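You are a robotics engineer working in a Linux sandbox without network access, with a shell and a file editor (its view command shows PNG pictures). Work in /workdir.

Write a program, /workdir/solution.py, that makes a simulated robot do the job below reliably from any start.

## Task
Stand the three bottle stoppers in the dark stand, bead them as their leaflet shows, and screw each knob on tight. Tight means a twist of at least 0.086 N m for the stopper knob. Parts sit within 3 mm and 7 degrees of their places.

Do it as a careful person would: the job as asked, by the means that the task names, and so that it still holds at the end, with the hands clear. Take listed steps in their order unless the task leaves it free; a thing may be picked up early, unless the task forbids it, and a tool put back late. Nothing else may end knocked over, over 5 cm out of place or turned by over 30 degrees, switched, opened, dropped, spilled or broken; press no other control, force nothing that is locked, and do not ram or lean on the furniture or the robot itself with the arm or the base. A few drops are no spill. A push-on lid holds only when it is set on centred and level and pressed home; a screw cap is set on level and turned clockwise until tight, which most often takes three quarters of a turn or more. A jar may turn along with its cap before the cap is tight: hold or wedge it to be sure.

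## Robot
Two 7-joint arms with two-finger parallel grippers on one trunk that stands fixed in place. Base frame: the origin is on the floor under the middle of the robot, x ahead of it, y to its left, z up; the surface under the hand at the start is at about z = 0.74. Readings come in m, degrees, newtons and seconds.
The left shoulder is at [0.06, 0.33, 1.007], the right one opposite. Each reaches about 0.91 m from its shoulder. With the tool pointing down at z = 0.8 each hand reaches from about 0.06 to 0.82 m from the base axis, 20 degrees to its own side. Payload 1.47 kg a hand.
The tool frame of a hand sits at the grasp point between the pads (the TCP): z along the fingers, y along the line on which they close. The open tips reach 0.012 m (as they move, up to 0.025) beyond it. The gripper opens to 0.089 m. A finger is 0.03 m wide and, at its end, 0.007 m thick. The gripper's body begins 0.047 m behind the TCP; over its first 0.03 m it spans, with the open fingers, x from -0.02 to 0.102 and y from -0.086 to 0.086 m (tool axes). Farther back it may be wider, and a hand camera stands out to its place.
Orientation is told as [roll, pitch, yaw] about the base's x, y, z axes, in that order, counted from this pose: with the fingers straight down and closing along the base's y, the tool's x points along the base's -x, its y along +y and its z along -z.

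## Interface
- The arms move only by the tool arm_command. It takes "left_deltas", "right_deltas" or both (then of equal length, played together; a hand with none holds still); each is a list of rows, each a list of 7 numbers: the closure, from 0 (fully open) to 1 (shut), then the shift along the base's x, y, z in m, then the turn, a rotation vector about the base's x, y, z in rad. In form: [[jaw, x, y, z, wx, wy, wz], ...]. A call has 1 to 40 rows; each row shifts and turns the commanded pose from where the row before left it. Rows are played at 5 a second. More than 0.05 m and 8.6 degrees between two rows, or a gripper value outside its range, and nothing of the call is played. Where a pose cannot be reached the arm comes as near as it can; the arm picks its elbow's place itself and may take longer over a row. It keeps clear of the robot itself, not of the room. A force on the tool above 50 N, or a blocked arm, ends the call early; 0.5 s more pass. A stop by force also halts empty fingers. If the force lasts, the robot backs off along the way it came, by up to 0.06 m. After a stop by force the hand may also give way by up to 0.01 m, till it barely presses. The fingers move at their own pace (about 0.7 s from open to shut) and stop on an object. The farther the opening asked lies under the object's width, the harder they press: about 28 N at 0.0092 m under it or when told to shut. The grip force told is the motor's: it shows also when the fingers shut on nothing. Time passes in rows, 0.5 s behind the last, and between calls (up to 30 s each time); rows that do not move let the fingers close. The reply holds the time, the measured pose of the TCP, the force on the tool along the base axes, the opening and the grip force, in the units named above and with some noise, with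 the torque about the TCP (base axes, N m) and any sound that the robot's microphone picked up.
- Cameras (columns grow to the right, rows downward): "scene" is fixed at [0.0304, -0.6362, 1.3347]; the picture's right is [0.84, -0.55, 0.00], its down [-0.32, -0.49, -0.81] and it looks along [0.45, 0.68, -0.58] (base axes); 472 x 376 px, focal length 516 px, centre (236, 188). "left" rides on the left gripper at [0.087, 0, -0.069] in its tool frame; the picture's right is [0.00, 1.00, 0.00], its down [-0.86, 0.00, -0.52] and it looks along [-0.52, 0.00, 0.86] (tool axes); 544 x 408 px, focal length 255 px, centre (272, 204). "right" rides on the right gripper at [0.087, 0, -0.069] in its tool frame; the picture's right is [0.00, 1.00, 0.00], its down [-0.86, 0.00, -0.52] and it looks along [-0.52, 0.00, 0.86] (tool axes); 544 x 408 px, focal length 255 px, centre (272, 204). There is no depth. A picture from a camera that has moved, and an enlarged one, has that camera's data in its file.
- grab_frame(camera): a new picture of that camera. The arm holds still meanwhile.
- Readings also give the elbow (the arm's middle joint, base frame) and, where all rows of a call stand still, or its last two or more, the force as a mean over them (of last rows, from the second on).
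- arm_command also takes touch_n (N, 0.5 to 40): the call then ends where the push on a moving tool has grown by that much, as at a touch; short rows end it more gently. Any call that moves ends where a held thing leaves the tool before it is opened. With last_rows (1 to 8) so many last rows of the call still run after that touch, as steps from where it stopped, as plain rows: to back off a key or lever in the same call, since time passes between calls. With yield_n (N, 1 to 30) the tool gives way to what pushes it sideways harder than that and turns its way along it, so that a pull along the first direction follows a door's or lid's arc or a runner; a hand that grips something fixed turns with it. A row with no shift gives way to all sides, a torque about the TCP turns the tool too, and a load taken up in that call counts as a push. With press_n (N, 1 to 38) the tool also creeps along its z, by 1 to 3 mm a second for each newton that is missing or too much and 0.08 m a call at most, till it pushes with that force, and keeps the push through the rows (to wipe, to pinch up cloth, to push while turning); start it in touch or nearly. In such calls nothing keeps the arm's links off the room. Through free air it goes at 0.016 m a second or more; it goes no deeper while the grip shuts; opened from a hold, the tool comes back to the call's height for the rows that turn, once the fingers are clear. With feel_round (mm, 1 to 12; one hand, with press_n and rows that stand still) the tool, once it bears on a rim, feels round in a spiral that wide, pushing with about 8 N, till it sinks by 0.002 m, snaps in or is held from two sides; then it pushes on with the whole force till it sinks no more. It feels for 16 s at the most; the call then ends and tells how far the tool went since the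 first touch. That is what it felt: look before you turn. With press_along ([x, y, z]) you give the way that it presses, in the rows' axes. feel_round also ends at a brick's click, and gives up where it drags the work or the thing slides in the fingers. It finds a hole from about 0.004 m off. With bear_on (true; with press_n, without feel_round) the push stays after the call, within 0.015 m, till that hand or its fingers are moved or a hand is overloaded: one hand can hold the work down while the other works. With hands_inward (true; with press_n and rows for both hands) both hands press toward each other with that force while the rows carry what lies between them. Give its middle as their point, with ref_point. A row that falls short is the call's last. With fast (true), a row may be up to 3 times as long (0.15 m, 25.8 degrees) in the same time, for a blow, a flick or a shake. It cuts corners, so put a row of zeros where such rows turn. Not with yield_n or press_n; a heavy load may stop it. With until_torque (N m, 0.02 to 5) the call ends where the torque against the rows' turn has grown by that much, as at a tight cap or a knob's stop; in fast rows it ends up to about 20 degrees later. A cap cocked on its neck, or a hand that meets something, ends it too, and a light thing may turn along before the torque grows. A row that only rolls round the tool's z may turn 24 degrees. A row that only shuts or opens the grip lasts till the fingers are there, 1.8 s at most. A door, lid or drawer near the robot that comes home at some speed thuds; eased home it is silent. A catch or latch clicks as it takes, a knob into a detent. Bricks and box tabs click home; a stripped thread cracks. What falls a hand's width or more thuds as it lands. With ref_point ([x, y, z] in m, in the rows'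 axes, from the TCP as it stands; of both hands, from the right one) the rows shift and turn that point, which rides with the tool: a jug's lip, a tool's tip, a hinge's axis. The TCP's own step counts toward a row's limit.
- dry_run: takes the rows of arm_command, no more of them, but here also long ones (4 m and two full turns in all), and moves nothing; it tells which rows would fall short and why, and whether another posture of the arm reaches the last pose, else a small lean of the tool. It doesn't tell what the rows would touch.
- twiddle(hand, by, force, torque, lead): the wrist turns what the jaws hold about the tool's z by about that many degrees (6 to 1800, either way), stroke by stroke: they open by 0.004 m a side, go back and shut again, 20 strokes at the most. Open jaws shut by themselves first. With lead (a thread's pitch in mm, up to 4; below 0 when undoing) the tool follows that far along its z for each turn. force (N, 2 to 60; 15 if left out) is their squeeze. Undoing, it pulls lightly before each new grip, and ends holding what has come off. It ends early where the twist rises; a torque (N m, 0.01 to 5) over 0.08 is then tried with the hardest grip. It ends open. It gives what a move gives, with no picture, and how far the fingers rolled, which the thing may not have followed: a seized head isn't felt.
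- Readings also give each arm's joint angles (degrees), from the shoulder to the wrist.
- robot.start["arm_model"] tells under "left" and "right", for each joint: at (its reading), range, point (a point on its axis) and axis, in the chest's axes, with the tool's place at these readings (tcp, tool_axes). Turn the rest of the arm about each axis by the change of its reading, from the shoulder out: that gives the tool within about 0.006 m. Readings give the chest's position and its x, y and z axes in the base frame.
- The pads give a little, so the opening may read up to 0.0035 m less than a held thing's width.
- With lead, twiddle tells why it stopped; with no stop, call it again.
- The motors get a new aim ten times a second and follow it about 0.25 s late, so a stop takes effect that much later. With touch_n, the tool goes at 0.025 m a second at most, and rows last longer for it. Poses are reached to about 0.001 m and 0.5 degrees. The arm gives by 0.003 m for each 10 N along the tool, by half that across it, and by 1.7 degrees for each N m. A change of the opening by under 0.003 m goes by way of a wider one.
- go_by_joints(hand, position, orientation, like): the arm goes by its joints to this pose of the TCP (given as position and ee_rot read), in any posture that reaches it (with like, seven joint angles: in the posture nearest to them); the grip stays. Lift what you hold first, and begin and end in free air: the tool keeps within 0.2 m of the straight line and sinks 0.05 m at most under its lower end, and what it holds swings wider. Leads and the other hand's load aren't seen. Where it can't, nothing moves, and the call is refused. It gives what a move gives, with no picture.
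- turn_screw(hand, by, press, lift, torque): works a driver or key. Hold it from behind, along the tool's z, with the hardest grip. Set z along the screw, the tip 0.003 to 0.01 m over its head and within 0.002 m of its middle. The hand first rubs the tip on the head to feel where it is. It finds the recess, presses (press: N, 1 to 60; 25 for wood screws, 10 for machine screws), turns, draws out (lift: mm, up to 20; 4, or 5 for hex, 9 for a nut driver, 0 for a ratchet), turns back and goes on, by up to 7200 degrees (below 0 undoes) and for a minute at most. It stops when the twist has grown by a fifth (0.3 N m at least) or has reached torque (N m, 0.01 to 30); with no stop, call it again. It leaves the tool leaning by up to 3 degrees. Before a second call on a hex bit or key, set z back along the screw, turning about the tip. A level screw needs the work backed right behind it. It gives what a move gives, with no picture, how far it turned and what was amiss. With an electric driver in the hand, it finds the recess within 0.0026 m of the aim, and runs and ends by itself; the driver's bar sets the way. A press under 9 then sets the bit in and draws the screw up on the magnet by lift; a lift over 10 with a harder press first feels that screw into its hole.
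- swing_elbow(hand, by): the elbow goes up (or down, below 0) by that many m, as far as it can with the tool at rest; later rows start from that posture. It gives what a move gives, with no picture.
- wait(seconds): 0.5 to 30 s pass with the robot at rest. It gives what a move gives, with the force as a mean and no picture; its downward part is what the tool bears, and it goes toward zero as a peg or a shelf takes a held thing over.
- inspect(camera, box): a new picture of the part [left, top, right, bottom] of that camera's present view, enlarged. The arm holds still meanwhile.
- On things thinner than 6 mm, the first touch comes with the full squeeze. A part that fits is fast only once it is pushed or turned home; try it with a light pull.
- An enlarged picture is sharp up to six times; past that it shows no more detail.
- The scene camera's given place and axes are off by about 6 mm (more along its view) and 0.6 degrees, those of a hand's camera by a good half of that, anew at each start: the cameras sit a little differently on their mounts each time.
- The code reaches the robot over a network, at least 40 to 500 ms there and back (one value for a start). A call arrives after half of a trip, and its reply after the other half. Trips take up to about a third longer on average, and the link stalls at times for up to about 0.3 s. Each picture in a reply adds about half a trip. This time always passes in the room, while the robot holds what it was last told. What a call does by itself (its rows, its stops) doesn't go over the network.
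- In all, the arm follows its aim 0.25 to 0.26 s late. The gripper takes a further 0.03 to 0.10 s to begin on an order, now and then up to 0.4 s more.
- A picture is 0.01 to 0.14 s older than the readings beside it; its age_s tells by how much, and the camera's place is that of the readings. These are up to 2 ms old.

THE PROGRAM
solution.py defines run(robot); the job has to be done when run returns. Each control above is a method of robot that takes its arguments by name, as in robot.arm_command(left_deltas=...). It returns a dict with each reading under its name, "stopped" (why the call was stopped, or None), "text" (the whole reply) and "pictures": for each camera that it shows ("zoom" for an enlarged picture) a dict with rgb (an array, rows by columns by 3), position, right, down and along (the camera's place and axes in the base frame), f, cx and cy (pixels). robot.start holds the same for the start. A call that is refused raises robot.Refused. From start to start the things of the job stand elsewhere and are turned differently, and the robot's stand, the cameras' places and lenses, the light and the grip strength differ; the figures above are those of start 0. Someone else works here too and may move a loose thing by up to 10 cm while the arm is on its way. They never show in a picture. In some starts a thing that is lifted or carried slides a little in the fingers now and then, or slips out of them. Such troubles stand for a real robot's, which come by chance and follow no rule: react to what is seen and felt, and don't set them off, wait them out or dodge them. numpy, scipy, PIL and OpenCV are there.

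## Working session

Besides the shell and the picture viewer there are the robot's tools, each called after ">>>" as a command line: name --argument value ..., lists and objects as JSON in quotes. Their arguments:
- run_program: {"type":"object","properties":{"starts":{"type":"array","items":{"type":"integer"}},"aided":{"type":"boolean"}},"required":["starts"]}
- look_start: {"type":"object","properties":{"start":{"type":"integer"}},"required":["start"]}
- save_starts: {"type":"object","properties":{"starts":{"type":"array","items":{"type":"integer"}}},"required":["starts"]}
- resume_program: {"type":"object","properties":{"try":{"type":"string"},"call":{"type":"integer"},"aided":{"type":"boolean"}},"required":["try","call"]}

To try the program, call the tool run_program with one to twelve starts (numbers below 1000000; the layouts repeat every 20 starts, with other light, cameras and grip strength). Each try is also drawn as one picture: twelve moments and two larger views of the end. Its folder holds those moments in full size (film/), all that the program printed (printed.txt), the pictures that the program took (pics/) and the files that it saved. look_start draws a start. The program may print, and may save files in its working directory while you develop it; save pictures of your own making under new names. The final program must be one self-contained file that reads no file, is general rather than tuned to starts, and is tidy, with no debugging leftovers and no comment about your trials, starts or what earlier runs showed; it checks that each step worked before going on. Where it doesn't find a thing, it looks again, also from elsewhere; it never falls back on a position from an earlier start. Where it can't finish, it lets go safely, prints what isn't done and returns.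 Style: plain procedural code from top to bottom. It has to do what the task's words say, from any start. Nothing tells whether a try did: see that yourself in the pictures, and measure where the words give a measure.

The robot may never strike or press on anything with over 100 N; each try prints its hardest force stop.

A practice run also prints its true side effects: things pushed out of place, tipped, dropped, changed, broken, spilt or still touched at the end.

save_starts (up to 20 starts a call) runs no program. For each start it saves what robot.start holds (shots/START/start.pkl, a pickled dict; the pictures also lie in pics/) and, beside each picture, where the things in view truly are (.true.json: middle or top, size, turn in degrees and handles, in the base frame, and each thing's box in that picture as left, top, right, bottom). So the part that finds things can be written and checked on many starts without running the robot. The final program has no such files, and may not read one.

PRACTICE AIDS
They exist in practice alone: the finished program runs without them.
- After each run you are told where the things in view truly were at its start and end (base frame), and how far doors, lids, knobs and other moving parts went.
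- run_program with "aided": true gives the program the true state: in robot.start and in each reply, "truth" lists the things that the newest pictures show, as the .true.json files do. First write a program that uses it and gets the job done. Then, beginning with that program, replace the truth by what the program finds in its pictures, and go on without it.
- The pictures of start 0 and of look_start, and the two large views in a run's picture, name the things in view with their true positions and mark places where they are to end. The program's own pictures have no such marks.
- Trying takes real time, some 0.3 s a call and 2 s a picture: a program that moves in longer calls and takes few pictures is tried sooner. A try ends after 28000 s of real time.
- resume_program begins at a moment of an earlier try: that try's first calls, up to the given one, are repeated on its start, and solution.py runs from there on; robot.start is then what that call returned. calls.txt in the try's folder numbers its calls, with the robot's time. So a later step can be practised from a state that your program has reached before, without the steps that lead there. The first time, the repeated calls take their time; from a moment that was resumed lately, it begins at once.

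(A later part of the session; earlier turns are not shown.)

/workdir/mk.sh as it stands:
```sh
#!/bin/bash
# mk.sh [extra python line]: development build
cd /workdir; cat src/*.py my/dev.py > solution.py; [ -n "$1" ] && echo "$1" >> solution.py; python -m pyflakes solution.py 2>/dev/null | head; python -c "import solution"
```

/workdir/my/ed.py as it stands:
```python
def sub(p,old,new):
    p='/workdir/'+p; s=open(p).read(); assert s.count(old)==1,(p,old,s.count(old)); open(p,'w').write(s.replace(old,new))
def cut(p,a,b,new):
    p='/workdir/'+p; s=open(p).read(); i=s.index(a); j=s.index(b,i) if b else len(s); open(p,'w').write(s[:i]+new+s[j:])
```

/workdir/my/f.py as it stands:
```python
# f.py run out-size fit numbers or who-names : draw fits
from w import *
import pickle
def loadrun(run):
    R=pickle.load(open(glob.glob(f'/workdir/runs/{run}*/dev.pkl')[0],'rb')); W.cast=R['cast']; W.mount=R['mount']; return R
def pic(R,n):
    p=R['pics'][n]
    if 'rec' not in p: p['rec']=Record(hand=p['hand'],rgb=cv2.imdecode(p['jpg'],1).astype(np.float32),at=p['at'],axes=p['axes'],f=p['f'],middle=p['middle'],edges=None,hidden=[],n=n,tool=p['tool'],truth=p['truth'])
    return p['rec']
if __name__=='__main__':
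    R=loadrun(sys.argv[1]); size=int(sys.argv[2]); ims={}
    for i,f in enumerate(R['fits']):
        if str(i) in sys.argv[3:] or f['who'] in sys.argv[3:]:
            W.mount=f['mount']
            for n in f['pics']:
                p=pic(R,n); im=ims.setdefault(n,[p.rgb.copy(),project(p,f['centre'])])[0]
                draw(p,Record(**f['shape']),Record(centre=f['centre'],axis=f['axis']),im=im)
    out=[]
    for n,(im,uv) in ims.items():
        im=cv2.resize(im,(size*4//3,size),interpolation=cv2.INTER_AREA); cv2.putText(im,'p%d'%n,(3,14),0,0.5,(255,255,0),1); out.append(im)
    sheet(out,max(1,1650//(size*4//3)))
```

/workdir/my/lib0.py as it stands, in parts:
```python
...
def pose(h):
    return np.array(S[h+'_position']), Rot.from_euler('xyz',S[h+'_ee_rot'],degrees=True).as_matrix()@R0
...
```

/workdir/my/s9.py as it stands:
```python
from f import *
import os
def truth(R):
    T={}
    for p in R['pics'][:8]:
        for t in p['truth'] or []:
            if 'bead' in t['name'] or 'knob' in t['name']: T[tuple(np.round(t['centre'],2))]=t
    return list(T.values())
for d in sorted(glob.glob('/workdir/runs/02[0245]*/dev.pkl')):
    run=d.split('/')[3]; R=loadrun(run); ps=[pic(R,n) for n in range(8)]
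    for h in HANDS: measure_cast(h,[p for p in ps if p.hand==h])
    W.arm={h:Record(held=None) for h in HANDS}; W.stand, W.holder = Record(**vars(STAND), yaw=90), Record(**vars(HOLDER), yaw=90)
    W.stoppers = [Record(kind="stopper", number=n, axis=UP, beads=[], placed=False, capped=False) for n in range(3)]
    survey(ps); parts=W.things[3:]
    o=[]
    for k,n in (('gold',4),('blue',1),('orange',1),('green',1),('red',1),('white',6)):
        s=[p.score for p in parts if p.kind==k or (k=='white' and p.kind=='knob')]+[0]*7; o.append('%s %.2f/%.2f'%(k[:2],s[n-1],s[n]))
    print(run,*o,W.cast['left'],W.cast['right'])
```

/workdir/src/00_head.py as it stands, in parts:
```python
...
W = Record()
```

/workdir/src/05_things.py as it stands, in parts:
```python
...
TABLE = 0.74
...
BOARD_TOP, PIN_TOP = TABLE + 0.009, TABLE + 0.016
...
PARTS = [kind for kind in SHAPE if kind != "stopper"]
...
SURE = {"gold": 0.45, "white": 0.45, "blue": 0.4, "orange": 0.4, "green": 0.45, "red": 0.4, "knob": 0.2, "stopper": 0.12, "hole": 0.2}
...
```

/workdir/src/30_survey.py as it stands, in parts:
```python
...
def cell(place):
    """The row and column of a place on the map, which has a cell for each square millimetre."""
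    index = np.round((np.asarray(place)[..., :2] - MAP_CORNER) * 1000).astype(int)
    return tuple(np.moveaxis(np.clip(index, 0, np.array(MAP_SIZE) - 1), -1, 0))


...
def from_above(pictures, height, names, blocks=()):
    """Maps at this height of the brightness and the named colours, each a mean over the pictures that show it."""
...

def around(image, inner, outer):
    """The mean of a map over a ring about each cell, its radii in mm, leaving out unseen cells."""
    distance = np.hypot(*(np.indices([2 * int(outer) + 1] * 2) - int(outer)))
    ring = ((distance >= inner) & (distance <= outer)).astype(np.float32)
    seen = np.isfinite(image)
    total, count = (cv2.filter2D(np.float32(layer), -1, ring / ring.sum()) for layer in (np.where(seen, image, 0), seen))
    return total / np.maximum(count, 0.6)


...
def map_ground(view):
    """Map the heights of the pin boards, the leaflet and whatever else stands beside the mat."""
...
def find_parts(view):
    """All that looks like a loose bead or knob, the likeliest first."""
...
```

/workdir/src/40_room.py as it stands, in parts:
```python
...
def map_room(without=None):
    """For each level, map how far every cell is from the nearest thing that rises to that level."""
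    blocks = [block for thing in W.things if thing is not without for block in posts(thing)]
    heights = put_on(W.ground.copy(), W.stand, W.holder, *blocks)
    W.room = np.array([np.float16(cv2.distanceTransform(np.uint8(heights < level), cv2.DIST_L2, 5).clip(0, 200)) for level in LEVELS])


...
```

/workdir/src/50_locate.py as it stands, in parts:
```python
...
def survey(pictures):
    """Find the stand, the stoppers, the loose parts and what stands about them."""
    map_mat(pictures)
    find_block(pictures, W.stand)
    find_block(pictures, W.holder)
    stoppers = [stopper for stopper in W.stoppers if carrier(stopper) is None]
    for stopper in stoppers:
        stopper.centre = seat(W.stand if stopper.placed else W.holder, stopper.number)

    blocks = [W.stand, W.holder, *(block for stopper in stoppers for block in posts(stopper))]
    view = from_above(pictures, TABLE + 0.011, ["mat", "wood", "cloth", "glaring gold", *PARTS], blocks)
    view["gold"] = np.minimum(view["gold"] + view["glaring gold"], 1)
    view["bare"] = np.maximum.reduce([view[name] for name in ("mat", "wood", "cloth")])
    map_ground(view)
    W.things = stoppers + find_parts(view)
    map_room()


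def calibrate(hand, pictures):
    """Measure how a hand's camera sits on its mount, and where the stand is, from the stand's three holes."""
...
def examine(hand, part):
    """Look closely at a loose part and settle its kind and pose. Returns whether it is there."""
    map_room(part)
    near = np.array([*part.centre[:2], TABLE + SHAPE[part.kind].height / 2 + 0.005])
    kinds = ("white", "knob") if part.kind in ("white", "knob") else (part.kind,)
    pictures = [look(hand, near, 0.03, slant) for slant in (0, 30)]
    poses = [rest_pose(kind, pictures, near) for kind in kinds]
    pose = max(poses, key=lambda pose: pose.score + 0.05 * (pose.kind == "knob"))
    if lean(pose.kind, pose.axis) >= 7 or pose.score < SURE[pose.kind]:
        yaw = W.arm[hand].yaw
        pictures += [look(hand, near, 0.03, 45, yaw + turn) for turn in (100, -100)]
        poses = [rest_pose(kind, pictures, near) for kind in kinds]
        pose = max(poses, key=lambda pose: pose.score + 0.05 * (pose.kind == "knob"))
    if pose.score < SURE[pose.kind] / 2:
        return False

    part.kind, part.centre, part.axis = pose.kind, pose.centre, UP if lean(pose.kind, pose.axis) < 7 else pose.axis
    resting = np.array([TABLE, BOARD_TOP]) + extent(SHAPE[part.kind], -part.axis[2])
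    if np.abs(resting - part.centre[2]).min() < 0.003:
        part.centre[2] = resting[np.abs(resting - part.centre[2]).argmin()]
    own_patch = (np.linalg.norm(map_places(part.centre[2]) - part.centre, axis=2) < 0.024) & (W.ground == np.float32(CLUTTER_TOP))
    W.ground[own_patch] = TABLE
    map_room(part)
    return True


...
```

View /workdir/my/a.png

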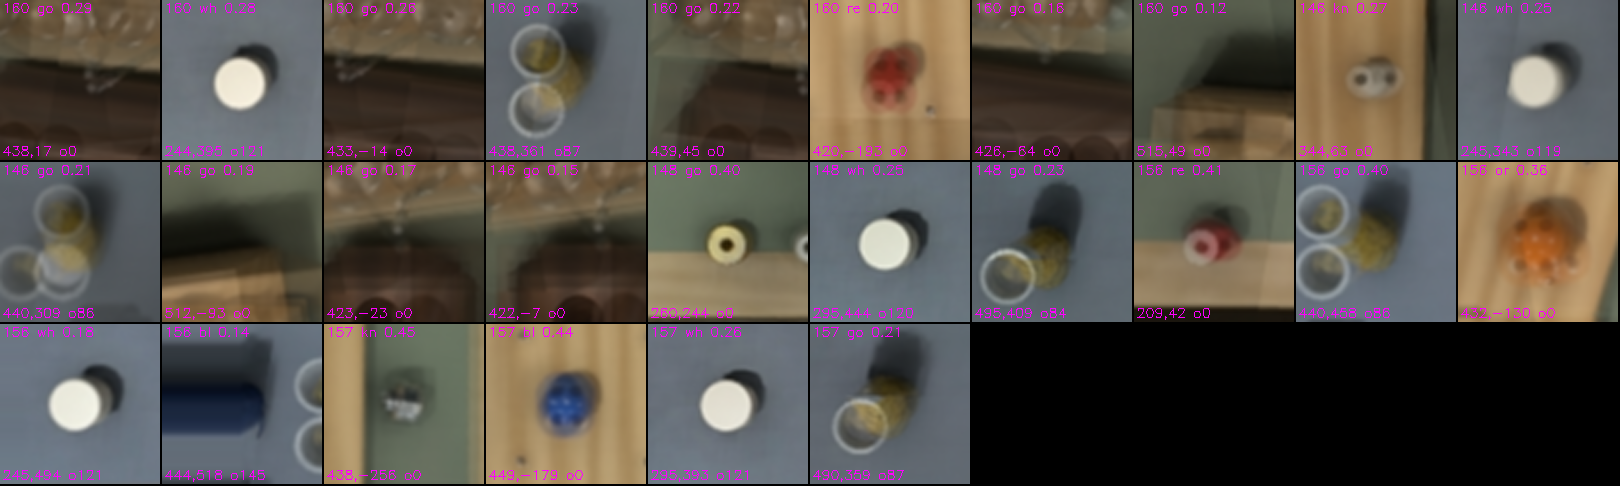

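```bash
cd /workdir && cat > my/e1.py <<'EOF'
from ed import *
cut('src/50_locate.py','    view = from_above(pictures, TABLE + 0.011','    map_room()\n\n\ndef calibrate','''    map_ground(top_view(pictures, TABLE + 0.011, ["white"], blocks))
    view = top_view(pictures, np.minimum(W.ground, BOARD_TOP) + 0.012, [*PARTS, "glaring gold"], blocks)
    view["gold"] = np.minimum(view["gold"] + view["glaring gold"] * (view["light"] > np.log(135)), 1)
    W.things = stoppers + find_parts(view)
''')
sub('src/30_survey.py','def around(','''def top_view(pictures, height, names, blocks):
    """The same maps, and one of how bare each cell is: mat, wood or cloth."""
    view = from_above(pictures, height, ["mat", "wood", "cloth", *names], blocks)
    return {**view, "bare": np.maximum.reduce([view["mat"], view["wood"], view["cloth"]])}


def around(''')
sub('src/50_locate.py','''    if pose.score < SURE[pose.kind] / 2:
        return False''','''    if pose.score < SURE[pose.kind] / (2 if W.off_mat[cell(near)] < 0.05 else 1):
        return False''')
EOF
(cd my && python e1.py); sed -i 's/02\[0245\]/02[45]/' my/s9.py; cd my; time python s9.py
```

```text
024_start142 go 0.47/0.31 bl 0.61/0.00 or 0.49/0.00 gr 0.55/0.00 re 0.50/0.00 wh 0.55/0.33 [ 0.05 -0.13] [ 0.11 -0.16]
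024_start143 go 0.65/0.25 bl 0.65/0.00 or 0.51/0.00 gr 0.59/0.00 re 0.53/0.00 wh 0.53/0.36 [ 0.04 -0.13] [ 0.02 -0.12]
024_start146 go 0.56/0.00 bl 0.64/0.00 or 0.50/0.00 gr 0.81/0.00 re 0.66/0.00 wh 0.58/0.33 [ 0.02 -0.1 ] [ 0.06 -0.13]
024_start148 go 0.40/0.19 bl 0.64/0.00 or 0.57/0.00 gr 0.67/0.00 re 0.70/0.00 wh 0.49/0.34 [-0.01 -0.1 ] [ 0.04 -0.08]
024_start152 go 0.64/0.30 bl 0.63/0.00 or 0.58/0.00 gr 0.88/0.00 re 0.55/0.00 wh 0.54/0.34 [-0.   -0.07] [ 0.01 -0.06]
024_start156 go 0.69/0.22 bl 0.60/0.14 or 0.55/0.00 gr 0.80/0.00 re 0.41/0.00 wh 0.66/0.35 [-0.   -0.06] [ 0.03 -0.09]
024_start157 go 0.73/0.13 bl 0.56/0.00 or 0.56/0.00 gr 0.65/0.00 re 0.68/0.00 wh 0.46/0.31 [ 0.02 -0.09] [-0.01 -0.09]
024_start158 go 0.45/0.28 bl 0.65/0.00 or 0.52/0.00 gr 0.76/0.00 re 0.58/0.00 wh 0.57/0.13 [ 0.08 -0.13] [ 0.1  -0.15]
025_start143 go 0.63/0.24 bl 0.62/0.00 or 0.51/0.00 gr 0.58/0.00 re 0.54/0.00 wh 0.51/0.35 [ 0.04 -0.13] [ 0.02 -0.12]
025_start146 go 0.59/0.00 bl 0.63/0.00 or 0.50/0.00 gr 0.81/0.00 re 0.67/0.00 wh 0.60/0.32 [ 0.02 -0.1 ] [ 0.06 -0.13]
025_start157 go 0.74/0.00 bl 0.55/0.00 or 0.58/0.00 gr 0.66/0.00 re 0.68/0.00 wh 0.42/0.32 [ 0.02 -0.09] [-0.01 -0.09]
025_start160 go 0.51/0.12 bl 0.57/0.00 or 0.60/0.00 gr 0.68/0.00 re 0.36/0.00 wh 0.58/0.33 [ 0.03 -0.11] [ 0.02 -0.08]
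real	3m58.753s
user	4m34.447s
sys	0m15.724s
```

```bash
cd /workdir && ./mk.sh
```

```text
(no output)
```

>>> run_program --starts '[163,177,178,169,173,174,164,165,167,170]' --aided true

```text
start 163: the program ran to its end; ended at 1470 s after 894 calls; force stops 0; side effects: none; picture: runs/027_start163/film.png
truly, at the start (base frame, m): dark stopper stand middle [0.414, 0.0, 0.766], turned -34.0 degrees; bottle stopper middle [0.605, 0.023, 0.807], turned -80.0 degrees; gold disc bead middle [0.507, 0.184, 0.754], turned -13.0 degrees; blue ball bead middle [0.612, 0.135, 0.75], turned -21.0 degrees; gold disc bead middle [0.543, 0.081, 0.745], turned 133.0 degrees; white ball bead middle [0.555, -0.182, 0.747], turned 67.0 degrees; bottle stopper middle [0.614, -0.028, 0.807], turned -80.0 degrees; white ball bead middle [0.654, 0.268, 0.747], turned -68.0 degrees; orange ball bead middle [0.34, -0.226, 0.762], turned 104.0 degrees; white ball bead middle [0.548, 0.018, 0.747], turned 97.0 degrees; bottle stopper middle [0.623, -0.079, 0.807], turned -80.0 degrees; green ring bead middle [0.339, -0.115, 0.751], turned -166.0 degrees; gold disc bead middle [0.398, 0.111, 0.745], turned -88.0 degrees; red barrel bead middle [0.394, -0.058, 0.75], turned 19.0 degrees; gold disc bead middle [0.415, -0.274, 0.745], turned 73.0 degrees; stopper knob middle [0.655, -0.167, 0.748], turned 64.0 degrees
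truly, at the end (base frame, m): dark stopper stand middle [0.413, 0.0, 0.766], turned -34.0 degrees; bottle stopper middle [0.364, 0.032, 0.807], turned -78.0 degrees; gold disc bead middle [0.364, 0.032, 0.841], turned 58.0 degrees; blue ball bead middle [0.364, 0.033, 0.826], turned -7.0 degrees; gold disc bead middle [0.364, 0.032, 0.811], turned -172.0 degrees; white ball bead middle [0.412, -0.001, 0.813], turned 54.0 degrees; bottle stopper middle [0.413, -0.001, 0.807], turned -79.0 degrees; white ball bead middle [0.412, -0.001, 0.853], turned -68.0 degrees; orange ball bead middle [0.413, -0.001, 0.833], turned 90.0 degrees; white ball bead middle [0.365, 0.033, 0.853], turned 124.0 degrees; bottle stopper middle [0.46, -0.033, 0.807], turned -78.0 degrees; green ring bead middle [0.46, -0.033, 0.812], turned -60.0 degrees; gold disc bead middle [0.46, -0.033, 0.823], turned -84.0 degrees; red barrel bead middle [0.46, -0.034, 0.839], turned 27.0 degrees; gold disc bead middle [0.4, 0.042, 0.797], turned 140.0 degrees; stopper knob middle [0.655, -0.167, 0.748], turned 64.0 degrees
gold bead on stopper 1: the gold is not where it should be
gold bead on stopper 1: the gold is not where it should be
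gold bead on stopper 3: it is not where it was seen
gold bead on stopper 3: none was found
gold bead on stopper 3: none was found
gold bead on stopper 3: none was found
gold bead on stopper 3: none was found
Not done: gold bead on stopper 3, knob on stopper 1, knob on stopper 2, knob on stopper 3
time 1469.4 calls 894 real 2004 MB 358

start 177: the program ran to its end; ended at 1653 s after 1048 calls; force stops 0; side effects: none; picture: runs/027_start177/film.png
truly, at the start (base frame, m): dark stopper stand middle [0.457, -0.027, 0.766], turned -89.0 degrees; bottle stopper middle [0.6, 0.052, 0.807], turned -92.0 degrees; gold disc bead middle [0.564, 0.116, 0.745], turned -33.0 degrees; blue ball bead middle [0.449, -0.178, 0.759], turned 37.0 degrees; gold disc bead middle [0.563, 0.243, 0.745], turned -88.0 degrees; white ball bead middle [0.389, -0.061, 0.747], turned -128.0 degrees; bottle stopper middle [0.598, 0.0, 0.807], turned -92.0 degrees; white ball bead middle [0.381, 0.018, 0.747], turned -2.0 degrees; orange ball bead middle [0.291, -0.086, 0.753], turned 69.0 degrees; white ball bead middle [0.347, -0.024, 0.747], turned 122.0 degrees; bottle stopper middle [0.596, -0.052, 0.807], turned -92.0 degrees; green ring bead middle [0.525, -0.082, 0.746], turned -180.0 degrees; gold disc bead middle [0.366, 0.074, 0.745], turned 96.0 degrees; red barrel bead middle [0.3, -0.271, 0.751], turned -131.0 degrees; gold disc bead middle [0.371, -0.278, 0.745], turned 122.0 degrees; stopper knob middle [0.438, -0.256, 0.749], turned -10.0 degrees
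truly, at the end (base frame, m): dark stopper stand middle [0.455, -0.026, 0.766], turned -89.0 degrees; bottle stopper middle [0.454, 0.032, 0.807], turned -104.0 degrees; gold disc bead middle [0.456, -0.084, 0.855], turned -32.0 degrees; blue ball bead middle [0.454, 0.032, 0.826], turned 11.0 degrees; gold disc bead middle [0.456, -0.085, 0.823], turned -94.0 degrees; white ball bead middle [0.454, 0.031, 0.853], turned -113.0 degrees; bottle stopper middle [0.455, -0.026, 0.807], turned -90.0 degrees; white ball bead middle [0.455, -0.026, 0.813], turned -23.0 degrees; orange ball bead middle [0.455, -0.027, 0.833], turned 61.0 degrees; white ball bead middle [0.455, -0.027, 0.853], turned 144.0 degrees; bottle stopper middle [0.456, -0.084, 0.807], turned -90.0 degrees; green ring bead middle [0.456, -0.084, 0.812], turned 175.0 degrees; gold disc bead middle [0.455, 0.032, 0.811], turned 80.0 degrees; red barrel bead middle [0.456, -0.085, 0.839], turned -128.0 degrees; stopper knob middle [0.456, -0.084, 0.868], turned 122.0 degrees; stopper knob middle [0.454, 0.032, 0.868], turned -176.0 degrees
white bead on stopper 1: the white is not where it should be
time 1653.2 calls 1048 real 3491 MB 337

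start 178: the program ran to its end; ended at 1941 s after 1022 calls; force stops 0; side effects: none; picture: runs/027_start178/film.png
truly, at the start (base frame, m): dark stopper stand middle [0.506, 0.09, 0.766], turned 80.0 degrees; bottle stopper middle [0.61, 0.156, 0.807], turned -97.0 degrees; gold disc bead middle [0.367, 0.294, 0.745], turned 178.0 degrees; blue ball bead middle [0.474, -0.172, 0.75], turned 169.0 degrees; gold disc bead middle [0.321, 0.012, 0.745], turned 88.0 degrees; white ball bead middle [0.343, 0.124, 0.747], turned -50.0 degrees; bottle stopper middle [0.604, 0.104, 0.807], turned -97.0 degrees; white ball bead middle [0.674, 0.216, 0.747], turned 12.0 degrees; orange ball bead middle [0.42, 0.126, 0.753], turned 5.0 degrees; white ball bead middle [0.314, 0.237, 0.747], turned 57.0 degrees; bottle stopper middle [0.597, 0.053, 0.807], turned -97.0 degrees; green ring bead middle [0.652, -0.123, 0.746], turned -135.0 degrees; gold disc bead middle [0.334, 0.382, 0.745], turned 3.0 degrees; red barrel bead middle [0.334, 0.068, 0.751], turned 96.0 degrees; gold disc bead middle [0.368, -0.182, 0.745], turned -161.0 degrees; stopper knob middle [0.627, -0.042, 0.748], turned -107.0 degrees
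truly, at the end (base frame, m): dark stopper stand middle [0.504, 0.093, 0.766], turned 82.0 degrees; bottle stopper middle [0.513, 0.15, 0.807], turned -101.0 degrees; gold disc bead middle [0.513, 0.15, 0.811], turned -116.0 degrees; blue ball bead middle [0.513, 0.15, 0.826], turned 173.0 degrees; gold disc bead middle [0.496, 0.036, 0.855], turned 75.0 degrees; white ball bead middle [0.505, 0.093, 0.853], turned -54.0 degrees; bottle stopper middle [0.504, 0.093, 0.807], turned -103.0 degrees; white ball bead middle [0.513, 0.15, 0.853], turned 4.0 degrees; orange ball bead middle [0.505, 0.093, 0.833], turned 43.0 degrees; white ball bead middle [0.505, 0.093, 0.813], turned 56.0 degrees; bottle stopper middle [0.496, 0.036, 0.807], turned -140.0 degrees; green ring bead middle [0.496, 0.035, 0.812], turned -86.0 degrees; gold disc bead middle [0.496, 0.035, 0.823], turned 4.0 degrees; red barrel bead middle [0.496, 0.036, 0.839], turned 95.0 degrees; stopper knob middle [0.496, 0.036, 0.868], turned -121.0 degrees; stopper knob middle [0.513, 0.15, 0.868], turned 164.0 degrees
standing stopper 3: it slipped out of the fingers
gold bead on stopper 1: the gold is not where it should be
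time 1941.0 calls 1022 real 3781 MB 319

start 169: the program ran to its end; ended at 1910 s after 1143 calls; force stops 0; side effects: none; picture: runs/027_start169/film.png
truly, at the start (base frame, m): dark stopper stand middle [0.497, 0.035, 0.766], turned -102.0 degrees; bottle stopper middle [0.601, 0.161, 0.807], turned -93.0 degrees; gold disc bead middle [0.389, -0.038, 0.745], turned 117.0 degrees; blue ball bead middle [0.301, -0.18, 0.751], turned 145.0 degrees; gold disc bead middle [0.338, 0.168, 0.754], turned 103.0 degrees; white ball bead middle [0.345, -0.212, 0.747], turned 175.0 degrees; bottle stopper middle [0.599, 0.109, 0.807], turned -93.0 degrees; white ball bead middle [0.414, 0.383, 0.747], turned 7.0 degrees; orange ball bead middle [0.267, -0.173, 0.753], turned -175.0 degrees; white ball bead middle [0.377, 0.313, 0.747], turned -109.0 degrees; bottle stopper middle [0.596, 0.057, 0.807], turned -93.0 degrees; green ring bead middle [0.261, -0.057, 0.746], turned -41.0 degrees; gold disc bead middle [0.59, 0.222, 0.745], turned -27.0 degrees; red barrel bead middle [0.35, -0.082, 0.76], turned 73.0 degrees; gold disc bead middle [0.589, -0.088, 0.745], turned -150.0 degrees; stopper knob middle [0.459, -0.225, 0.748], turned -125.0 degrees
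truly, at the end (base frame, m): dark stopper stand middle [0.497, 0.034, 0.766], turned -102.0 degrees; bottle stopper middle [0.508, 0.091, 0.807], turned -93.0 degrees; gold disc bead middle [0.485, -0.023, 0.823], turned 115.0 degrees; blue ball bead middle [0.508, 0.091, 0.826], turned 29.0 degrees; gold disc bead middle [0.485, -0.023, 0.855], turned 49.0 degrees; white ball bead middle [0.498, 0.034, 0.853], turned -152.0 degrees; bottle stopper middle [0.497, 0.034, 0.807], turned -90.0 degrees; white ball bead middle [0.508, 0.091, 0.853], turned 9.0 degrees; orange ball bead middle [0.497, 0.034, 0.833], turned -171.0 degrees; white ball bead middle [0.497, 0.034, 0.813], turned -88.0 degrees; bottle stopper middle [0.485, -0.023, 0.807], turned -96.0 degrees; green ring bead middle [0.485, -0.023, 0.812], turned -41.0 degrees; gold disc bead middle [0.508, 0.091, 0.811], turned -62.0 degrees; red barrel bead middle [0.485, -0.023, 0.839], turned 115.0 degrees; gold disc bead middle [0.508, 0.091, 0.841], turned -126.0 degrees; stopper knob middle [0.485, -0.023, 0.868], turned 4.0 degrees
time 1909.6 calls 1143 real 4031 MB 314

start 173: the program ran to its end; ended at 2246 s after 1256 calls; force stops 0; side effects: none; picture: runs/027_start173/film.png
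truly, at the start (base frame, m): dark stopper stand middle [0.493, 0.033, 0.766], turned -86.0 degrees; bottle stopper middle [0.653, 0.133, 0.807], turned -91.0 degrees; gold disc bead middle [0.587, 0.137, 0.745], turned -105.0 degrees; blue ball bead middle [0.368, -0.018, 0.75], turned -161.0 degrees; gold disc bead middle [0.574, 0.219, 0.754], turned -84.0 degrees; white ball bead middle [0.327, 0.124, 0.747], turned -58.0 degrees; bottle stopper middle [0.652, 0.081, 0.807], turned -91.0 degrees; white ball bead middle [0.651, 0.255, 0.747], turned 90.0 degrees; orange ball bead middle [0.309, -0.026, 0.753], turned 131.0 degrees; white ball bead middle [0.627, 0.296, 0.747], turned -27.0 degrees; bottle stopper middle [0.651, 0.029, 0.807], turned -91.0 degrees; green ring bead middle [0.646, -0.121, 0.746], turned 17.0 degrees; gold disc bead middle [0.514, 0.356, 0.745], turned 178.0 degrees; red barrel bead middle [0.449, -0.21, 0.751], turned -16.0 degrees; gold disc bead middle [0.578, -0.236, 0.745], turned -28.0 degrees; stopper knob middle [0.64, -0.211, 0.748], turned 139.0 degrees
truly, at the end (base frame, m): dark stopper stand middle [0.491, 0.036, 0.766], turned -85.0 degrees; bottle stopper middle [0.486, 0.094, 0.807], turned -92.0 degrees; gold disc bead middle [0.497, -0.022, 0.823], turned -44.0 degrees; blue ball bead middle [0.486, 0.093, 0.826], turned -168.0 degrees; gold disc bead middle [0.486, 0.094, 0.841], turned -76.0 degrees; white ball bead middle [0.486, 0.093, 0.853], turned -58.0 degrees; bottle stopper middle [0.492, 0.036, 0.807], turned -93.0 degrees; white ball bead middle [0.492, 0.036, 0.813], turned 91.0 degrees; orange ball bead middle [0.492, 0.036, 0.833], turned 121.0 degrees; white ball bead middle [0.493, 0.036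, 0.853], turned -25.0 degrees; bottle stopper middle [0.497, -0.022, 0.807], turned -90.0 degrees; green ring bead middle [0.497, -0.022, 0.812], turned -12.0 degrees; gold disc bead middle [0.497, -0.022, 0.855], turned 178.0 degrees; red barrel bead middle [0.496, -0.022, 0.839], turned -62.0 degrees; stopper knob middle [0.486, 0.094, 0.872], turned 2.0 degrees; stopper knob middle [0.562, 0.079, 0.748], turned -141.0 degrees
gold bead on stopper 1: the gold is not where it should be
knob on stopper 1: the thread did not catch
knob on stopper 1: it slipped out of the fingers
knob on stopper 1: it does not go onto the rod
knob on stopper 1: it does not go onto the rod
knob on stopper 1: it does not go onto the rod
Not done: knob on stopper 1, knob on stopper 2, knob on stopper 3
time 2246.1 calls 1256 real 4623 MB 353

start 174: the program ran to its end; ended at 1523 s after 1073 calls; force stops 0; side effects: none; picture: runs/027_start174/film.png
truly, at the start (base frame, m): dark stopper stand middle [0.394, 0.076, 0.766], turned -80.0 degrees; bottle stopper middle [0.535, 0.153, 0.807], turned -101.0 degrees; gold disc bead middle [0.423, 0.263, 0.754], turned 55.0 degrees; blue ball bead middle [0.235, -0.119, 0.75], turned 46.0 degrees; gold disc bead middle [0.312, 0.077, 0.745], turned -93.0 degrees; white ball bead middle [0.502, -0.173, 0.747], turned 146.0 degrees; bottle stopper middle [0.525, 0.102, 0.807], turned -101.0 degrees; white ball bead middle [0.37, 0.381, 0.747], turned -159.0 degrees; orange ball bead middle [0.315, -0.042, 0.762], turned 164.0 degrees; white ball bead middle [0.579, 0.217, 0.747], turned 152.0 degrees; bottle stopper middle [0.515, 0.051, 0.807], turned -101.0 degrees; green ring bead middle [0.384, -0.049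, 0.755], turned 63.0 degrees; gold disc bead middle [0.539, -0.084, 0.745], turned -27.0 degrees; red barrel bead middle [0.235, -0.17, 0.751], turned 146.0 degrees; gold disc bead middle [0.216, 0.038, 0.745], turned -143.0 degrees; stopper knob middle [0.273, 0.135, 0.748], turned -144.0 degrees
truly, at the end (base frame, m): dark stopper stand middle [0.392, 0.079, 0.766], turned -81.0 degrees; bottle stopper middle [0.383, 0.137, 0.807], turned -108.0 degrees; gold disc bead middle [0.383, 0.137, 0.841], turned 28.0 degrees; blue ball bead middle [0.383, 0.137, 0.826], turned 36.0 degrees; gold disc bead middle [0.401, 0.022, 0.823], turned -102.0 degrees; white ball bead middle [0.392, 0.08, 0.813], turned 122.0 degrees; bottle stopper middle [0.392, 0.08, 0.807], turned -100.0 degrees; white ball bead middle [0.383, 0.137, 0.853], turned -158.0 degrees; orange ball bead middle [0.392, 0.08, 0.833], turned 167.0 degrees; white ball bead middle [0.392, 0.08, 0.853], turned 74.0 degrees; bottle stopper middle [0.401, 0.022, 0.807], turned -102.0 degrees; green ring bead middle [0.401, 0.023, 0.812], turned 62.0 degrees; gold disc bead middle [0.383, 0.137, 0.811], turned -47.0 degrees; red barrel bead middle [0.401, 0.022, 0.839], turned 145.0 degrees; gold disc bead middle [0.401, 0.023, 0.855], turned -145.0 degrees; stopper knob middle [0.392, 0.08, 0.868], turned -94.0 degrees
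time 1523.0 calls 1073 real 3488 MB 314

start 164: the program ran to its end; ended at 779 s after 432 calls; force stops 0; side effects: none; picture: runs/027_start164/film.png
truly, at the start (base frame, m): dark stopper stand middle [0.38, 0.034, 0.766], turned 91.0 degrees; bottle stopper middle [0.495, 0.115, 0.807], turned -87.0 degrees; gold disc bead middle [0.416, 0.218, 0.754], turned -172.0 degrees; blue ball bead middle [0.525, -0.094, 0.75], turned -122.0 degrees; gold disc bead middle [0.256, 0.246, 0.745], turned 83.0 degrees; white ball bead middle [0.467, -0.123, 0.756], turned -48.0 degrees; bottle stopper middle [0.497, 0.063, 0.807], turned -87.0 degrees; white ball bead middle [0.221, -0.105, 0.747], turned 175.0 degrees; orange ball bead middle [0.568, -0.211, 0.753], turned -84.0 degrees; white ball bead middle [0.436, 0.182, 0.756], turned 56.0 degrees; bottle stopper middle [0.5, 0.011, 0.807], turned -87.0 degrees; green ring bead middle [0.308, 0.027, 0.746], turned 43.0 degrees; gold disc bead middle [0.257, 0.032, 0.745], turned 158.0 degrees; red barrel bead middle [0.235, -0.064, 0.751], turned 56.0 degrees; gold disc bead middle [0.413, -0.103, 0.754], turned 97.0 degrees; stopper knob middle [0.293, -0.022, 0.748], turned 153.0 degrees
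truly, at the end (base frame, m): dark stopper stand middle [0.377, 0.032, 0.766], turned 91.0 degrees; bottle stopper middle [0.376, 0.089, 0.807], turned -87.0 degrees; gold disc bead middle [0.376, 0.09, 0.811], turned 175.0 degrees; blue ball bead middle [0.376, 0.09, 0.826], turned -159.0 degrees; gold disc bead middle [0.256, 0.246, 0.745], turned 83.0 degrees; white ball bead middle [0.377, 0.032, 0.813], turned -56.0 degrees; bottle stopper middle [0.377, 0.031, 0.807], turned -87.0 degrees; white ball bead middle [0.221, -0.105, 0.747], turned 175.0 degrees; orange ball bead middle [0.378, 0.031, 0.833], turned -52.0 degrees; white ball bead middle [0.436, 0.182, 0.756], turned 56.0 degrees; bottle stopper middle [0.378, -0.027, 0.807], turned -87.0 degrees; green ring bead middle [0.378, -0.027, 0.812], turned 34.0 degrees; gold disc bead middle [0.257, 0.032, 0.745], turned 158.0 degrees; red barrel bead middle [0.235, -0.064, 0.751], turned 56.0 degrees; gold disc bead middle [0.413, -0.103, 0.754], turned 97.0 degrees; stopper knob middle [0.293, -0.022, 0.748], turned 153.0 degrees
gold bead on stopper 1: the gold is not where it should be
orange bead on stopper 2: the orange is not where it should be
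orange bead on stopper 2: none was found
orange bead on stopper 2: none was found
orange bead on stopper 2: none was found
orange bead on stopper 2: none was found
Not done: orange bead on stopper 2, gold bead on stopper 3, gold bead on stopper 1, white bead on stopper 2, red bead on stopper 3, white bead on stopper 1, gold bead on stopper 3, knob on stopper 1, knob on stopper 2, knob on stopper 3
time 778.6 calls 432 real 1110 MB 344

start 165: the program ran to its end; ended at 1722 s after 794 calls; force stops 0; side effects: none; picture: runs/027_start165/film.png
truly, at the start (base frame, m): dark stopper stand middle [0.459, -0.057, 0.766], turned -93.0 degrees; bottle stopper middle [0.553, -0.018, 0.807], turned -69.0 degrees; gold disc bead middle [0.315, 0.024, 0.745], turned -62.0 degrees; blue ball bead middle [0.577, -0.215, 0.75], turned -142.0 degrees; gold disc bead middle [0.35, 0.163, 0.754], turned -74.0 degrees; white ball bead middle [0.277, -0.332, 0.747], turned 134.0 degrees; bottle stopper middle [0.572, -0.067, 0.807], turned -69.0 degrees; white ball bead middle [0.635, 0.054, 0.747], turned -179.0 degrees; orange ball bead middle [0.362, -0.016, 0.753], turned -130.0 degrees; white ball bead middle [0.5, 0.231, 0.747], turned -25.0 degrees; bottle stopper middle [0.591, -0.115, 0.807], turned -69.0 degrees; green ring bead middle [0.431, -0.267, 0.755], turned 11.0 degrees; gold disc bead middle [0.358, -0.117, 0.745], turned -134.0 degrees; red barrel bead middle [0.277, -0.214, 0.751], turned -43.0 degrees; gold disc bead middle [0.26, -0.147, 0.745], turned 176.0 degrees; stopper knob middle [0.332, -0.304, 0.748], turned 52.0 degrees
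truly, at the end (base frame, m): dark stopper stand middle [0.458, -0.057, 0.766], turned -93.0 degrees; bottle stopper middle [0.461, 0.001, 0.807], turned -73.0 degrees; gold disc bead middle [0.315, 0.024, 0.745], turned -62.0 degrees; blue ball bead middle [0.462, 0.001, 0.826], turned -141.0 degrees; gold disc bead middle [0.462, 0.001, 0.841], turned -116.0 degrees; bottle stopper middle [0.458, -0.056, 0.807], turned -75.0 degrees; white ball bead middle [0.461, 0.001, 0.853], turned 169.0 degrees; orange ball bead middle [0.458, -0.056, 0.833], turned -118.0 degrees; white ball bead middle [0.458, -0.056, 0.853], turned -26.0 degrees; bottle stopper middle [0.455, -0.115, 0.807], turned -73.0 degrees; green ring bead middle [0.454, -0.115, 0.812], turned 11.0 degrees; red barrel bead middle [0.455, -0.116, 0.839], turned -49.0 degrees; gold disc bead middle [0.455, -0.115, 0.823], turned -146.0 degrees; stopper knob middle [0.332, -0.304, 0.748], turned 52.0 degrees; stopper knob middle [0.312, 0.149, 0.749], turned -87.0 degrees; stopper knob middle [0.282, -0.106, 0.748], turned 6.0 degrees
white bead on stopper 1: the white is not where it should be
white bead on stopper 1: none was found
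white bead on stopper 1: none was found
white bead on stopper 1: none was found
white bead on stopper 1: none was found
Not done: white bead on stopper 1, gold bead on stopper 3, knob on stopper 1, knob on stopper 2, knob on stopper 3
time 1722.3 calls 794 real 2196 MB 347

start 167: the program ran to its end; ended at 1584 s after 978 calls; force stops 0; side effects: none; picture: runs/027_start167/film.png
truly, at the start (base frame, m): dark stopper stand middle [0.372, 0.016, 0.766], turned 3.0 degrees; bottle stopper middle [0.593, 0.071, 0.807], turned -89.0 degrees; gold disc bead middle [0.468, 0.167, 0.754], turned -88.0 degrees; blue ball bead middle [0.275, -0.162, 0.75], turned 65.0 degrees; gold disc bead middle [0.296, 0.219, 0.745], turned 130.0 degrees; white ball bead middle [0.374, -0.149, 0.756], turned -107.0 degrees; bottle stopper middle [0.593, 0.019, 0.807], turned -89.0 degrees; white ball bead middle [0.405, 0.134, 0.756], turned -168.0 degrees; orange ball bead middle [0.377, -0.073, 0.753], turned -143.0 degrees; white ball bead middle [0.278, 0.179, 0.747], turned 49.0 degrees; bottle stopper middle [0.594, -0.033, 0.807], turned -89.0 degrees; green ring bead middle [0.534, -0.087, 0.746], turned 31.0 degrees; gold disc bead middle [0.602, 0.172, 0.745], turned 51.0 degrees; red barrel bead middle [0.414, -0.261, 0.751], turned 91.0 degrees; gold disc bead middle [0.527, -0.272, 0.745], turned 29.0 degrees; stopper knob middle [0.589, -0.161, 0.748], turned -168.0 degrees
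truly, at the end (base frame, m): dark stopper stand middle [0.371, 0.015, 0.766], turned 3.0 degrees; bottle stopper middle [0.429, 0.019, 0.807], turned -85.0 degrees; gold disc bead middle [0.429, 0.019, 0.841], turned -84.0 degrees; blue ball bead middle [0.429, 0.019, 0.826], turned 72.0 degrees; gold disc bead middle [0.312, 0.012, 0.855], turned 125.0 degrees; white ball bead middle [0.37, 0.015, 0.813], turned -70.0 degrees; bottle stopper middle [0.371, 0.015, 0.807], turned -94.0 degrees; white ball bead middle [0.371, 0.015, 0.853], turned -172.0 degrees; orange ball bead middle [0.37, 0.015, 0.833], turned -115.0 degrees; bottle stopper middle [0.313, 0.012, 0.807], turned -95.0 degrees; green ring bead middle [0.313, 0.012, 0.812], turned 17.0 degrees; gold disc bead middle [0.312, 0.012, 0.823], turned 62.0 degrees; red barrel bead middle [0.312, 0.012, 0.839], turned 34.0 degrees; stopper knob middle [0.371, 0.015, 0.868], turned 29.0 degrees; stopper knob middle [0.429, 0.019, 0.868], turned -49.0 degrees; stopper knob middle [0.313, 0.012, 0.868], turned 44.0 degrees
time 1583.4 calls 978 real 3511 MB 314

start 170: the program ran to its end; ended at 1556 s after 1042 calls; force stops 0; side effects: none; picture: runs/027_start170/film.png
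truly, at the start (base frame, m): dark stopper stand middle [0.471, 0.077, 0.766], turned -94.0 degrees; bottle stopper middle [0.615, 0.144, 0.807], turned -90.0 degrees; gold disc bead middle [0.485, 0.244, 0.754], turned -41.0 degrees; blue ball bead middle [0.402, 0.126, 0.75], turned 144.0 degrees; gold disc bead middle [0.646, 0.208, 0.745], turned -43.0 degrees; white ball bead middle [0.338, -0.108, 0.747], turned -171.0 degrees; bottle stopper middle [0.615, 0.092, 0.807], turned -90.0 degrees; white ball bead middle [0.54, 0.085, 0.747], turned -156.0 degrees; orange ball bead middle [0.323, 0.154, 0.753], turned 128.0 degrees; white ball bead middle [0.675, 0.022, 0.747], turned 38.0 degrees; bottle stopper middle [0.615, 0.04, 0.807], turned -90.0 degrees; green ring bead middle [0.687, -0.043, 0.746], turned 154.0 degrees; gold disc bead middle [0.407, 0.066, 0.745], turned 179.0 degrees; red barrel bead middle [0.525, -0.062, 0.76], turned 18.0 degrees; gold disc bead middle [0.418, -0.168, 0.745], turned -52.0 degrees; stopper knob middle [0.33, -0.146, 0.748], turned -85.0 degrees
truly, at the end (base frame, m): dark stopper stand middle [0.469, 0.077, 0.766], turned -94.0 degrees; bottle stopper middle [0.474, 0.134, 0.807], turned -99.0 degrees; gold disc bead middle [0.465, 0.019, 0.855], turned -44.0 degrees; blue ball bead middle [0.474, 0.135, 0.826], turned 130.0 degrees; gold disc bead middle [0.474, 0.135, 0.811], turned -114.0 degrees; white ball bead middle [0.47, 0.077, 0.813], turned 170.0 degrees; bottle stopper middle [0.47, 0.077, 0.807], turned -97.0 degrees; white ball bead middle [0.47, 0.076, 0.853], turned -163.0 degrees; orange ball bead middle [0.47, 0.076, 0.833], turned 78.0 degrees; bottle stopper middle [0.466, 0.019, 0.807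], turned -85.0 degrees; green ring bead middle [0.466, 0.019, 0.812], turned 167.0 degrees; gold disc bead middle [0.474, 0.135, 0.841], turned 178.0 degrees; red barrel bead middle [0.466, 0.019, 0.839], turned 23.0 degrees; gold disc bead middle [0.466, 0.019, 0.823], turned -69.0 degrees; stopper knob middle [0.474, 0.134, 0.868], turned -42.0 degrees; stopper knob middle [0.466, 0.019, 0.868], turned 42.0 degrees
time 1556.0 calls 1042 real 3349 MB 313
```

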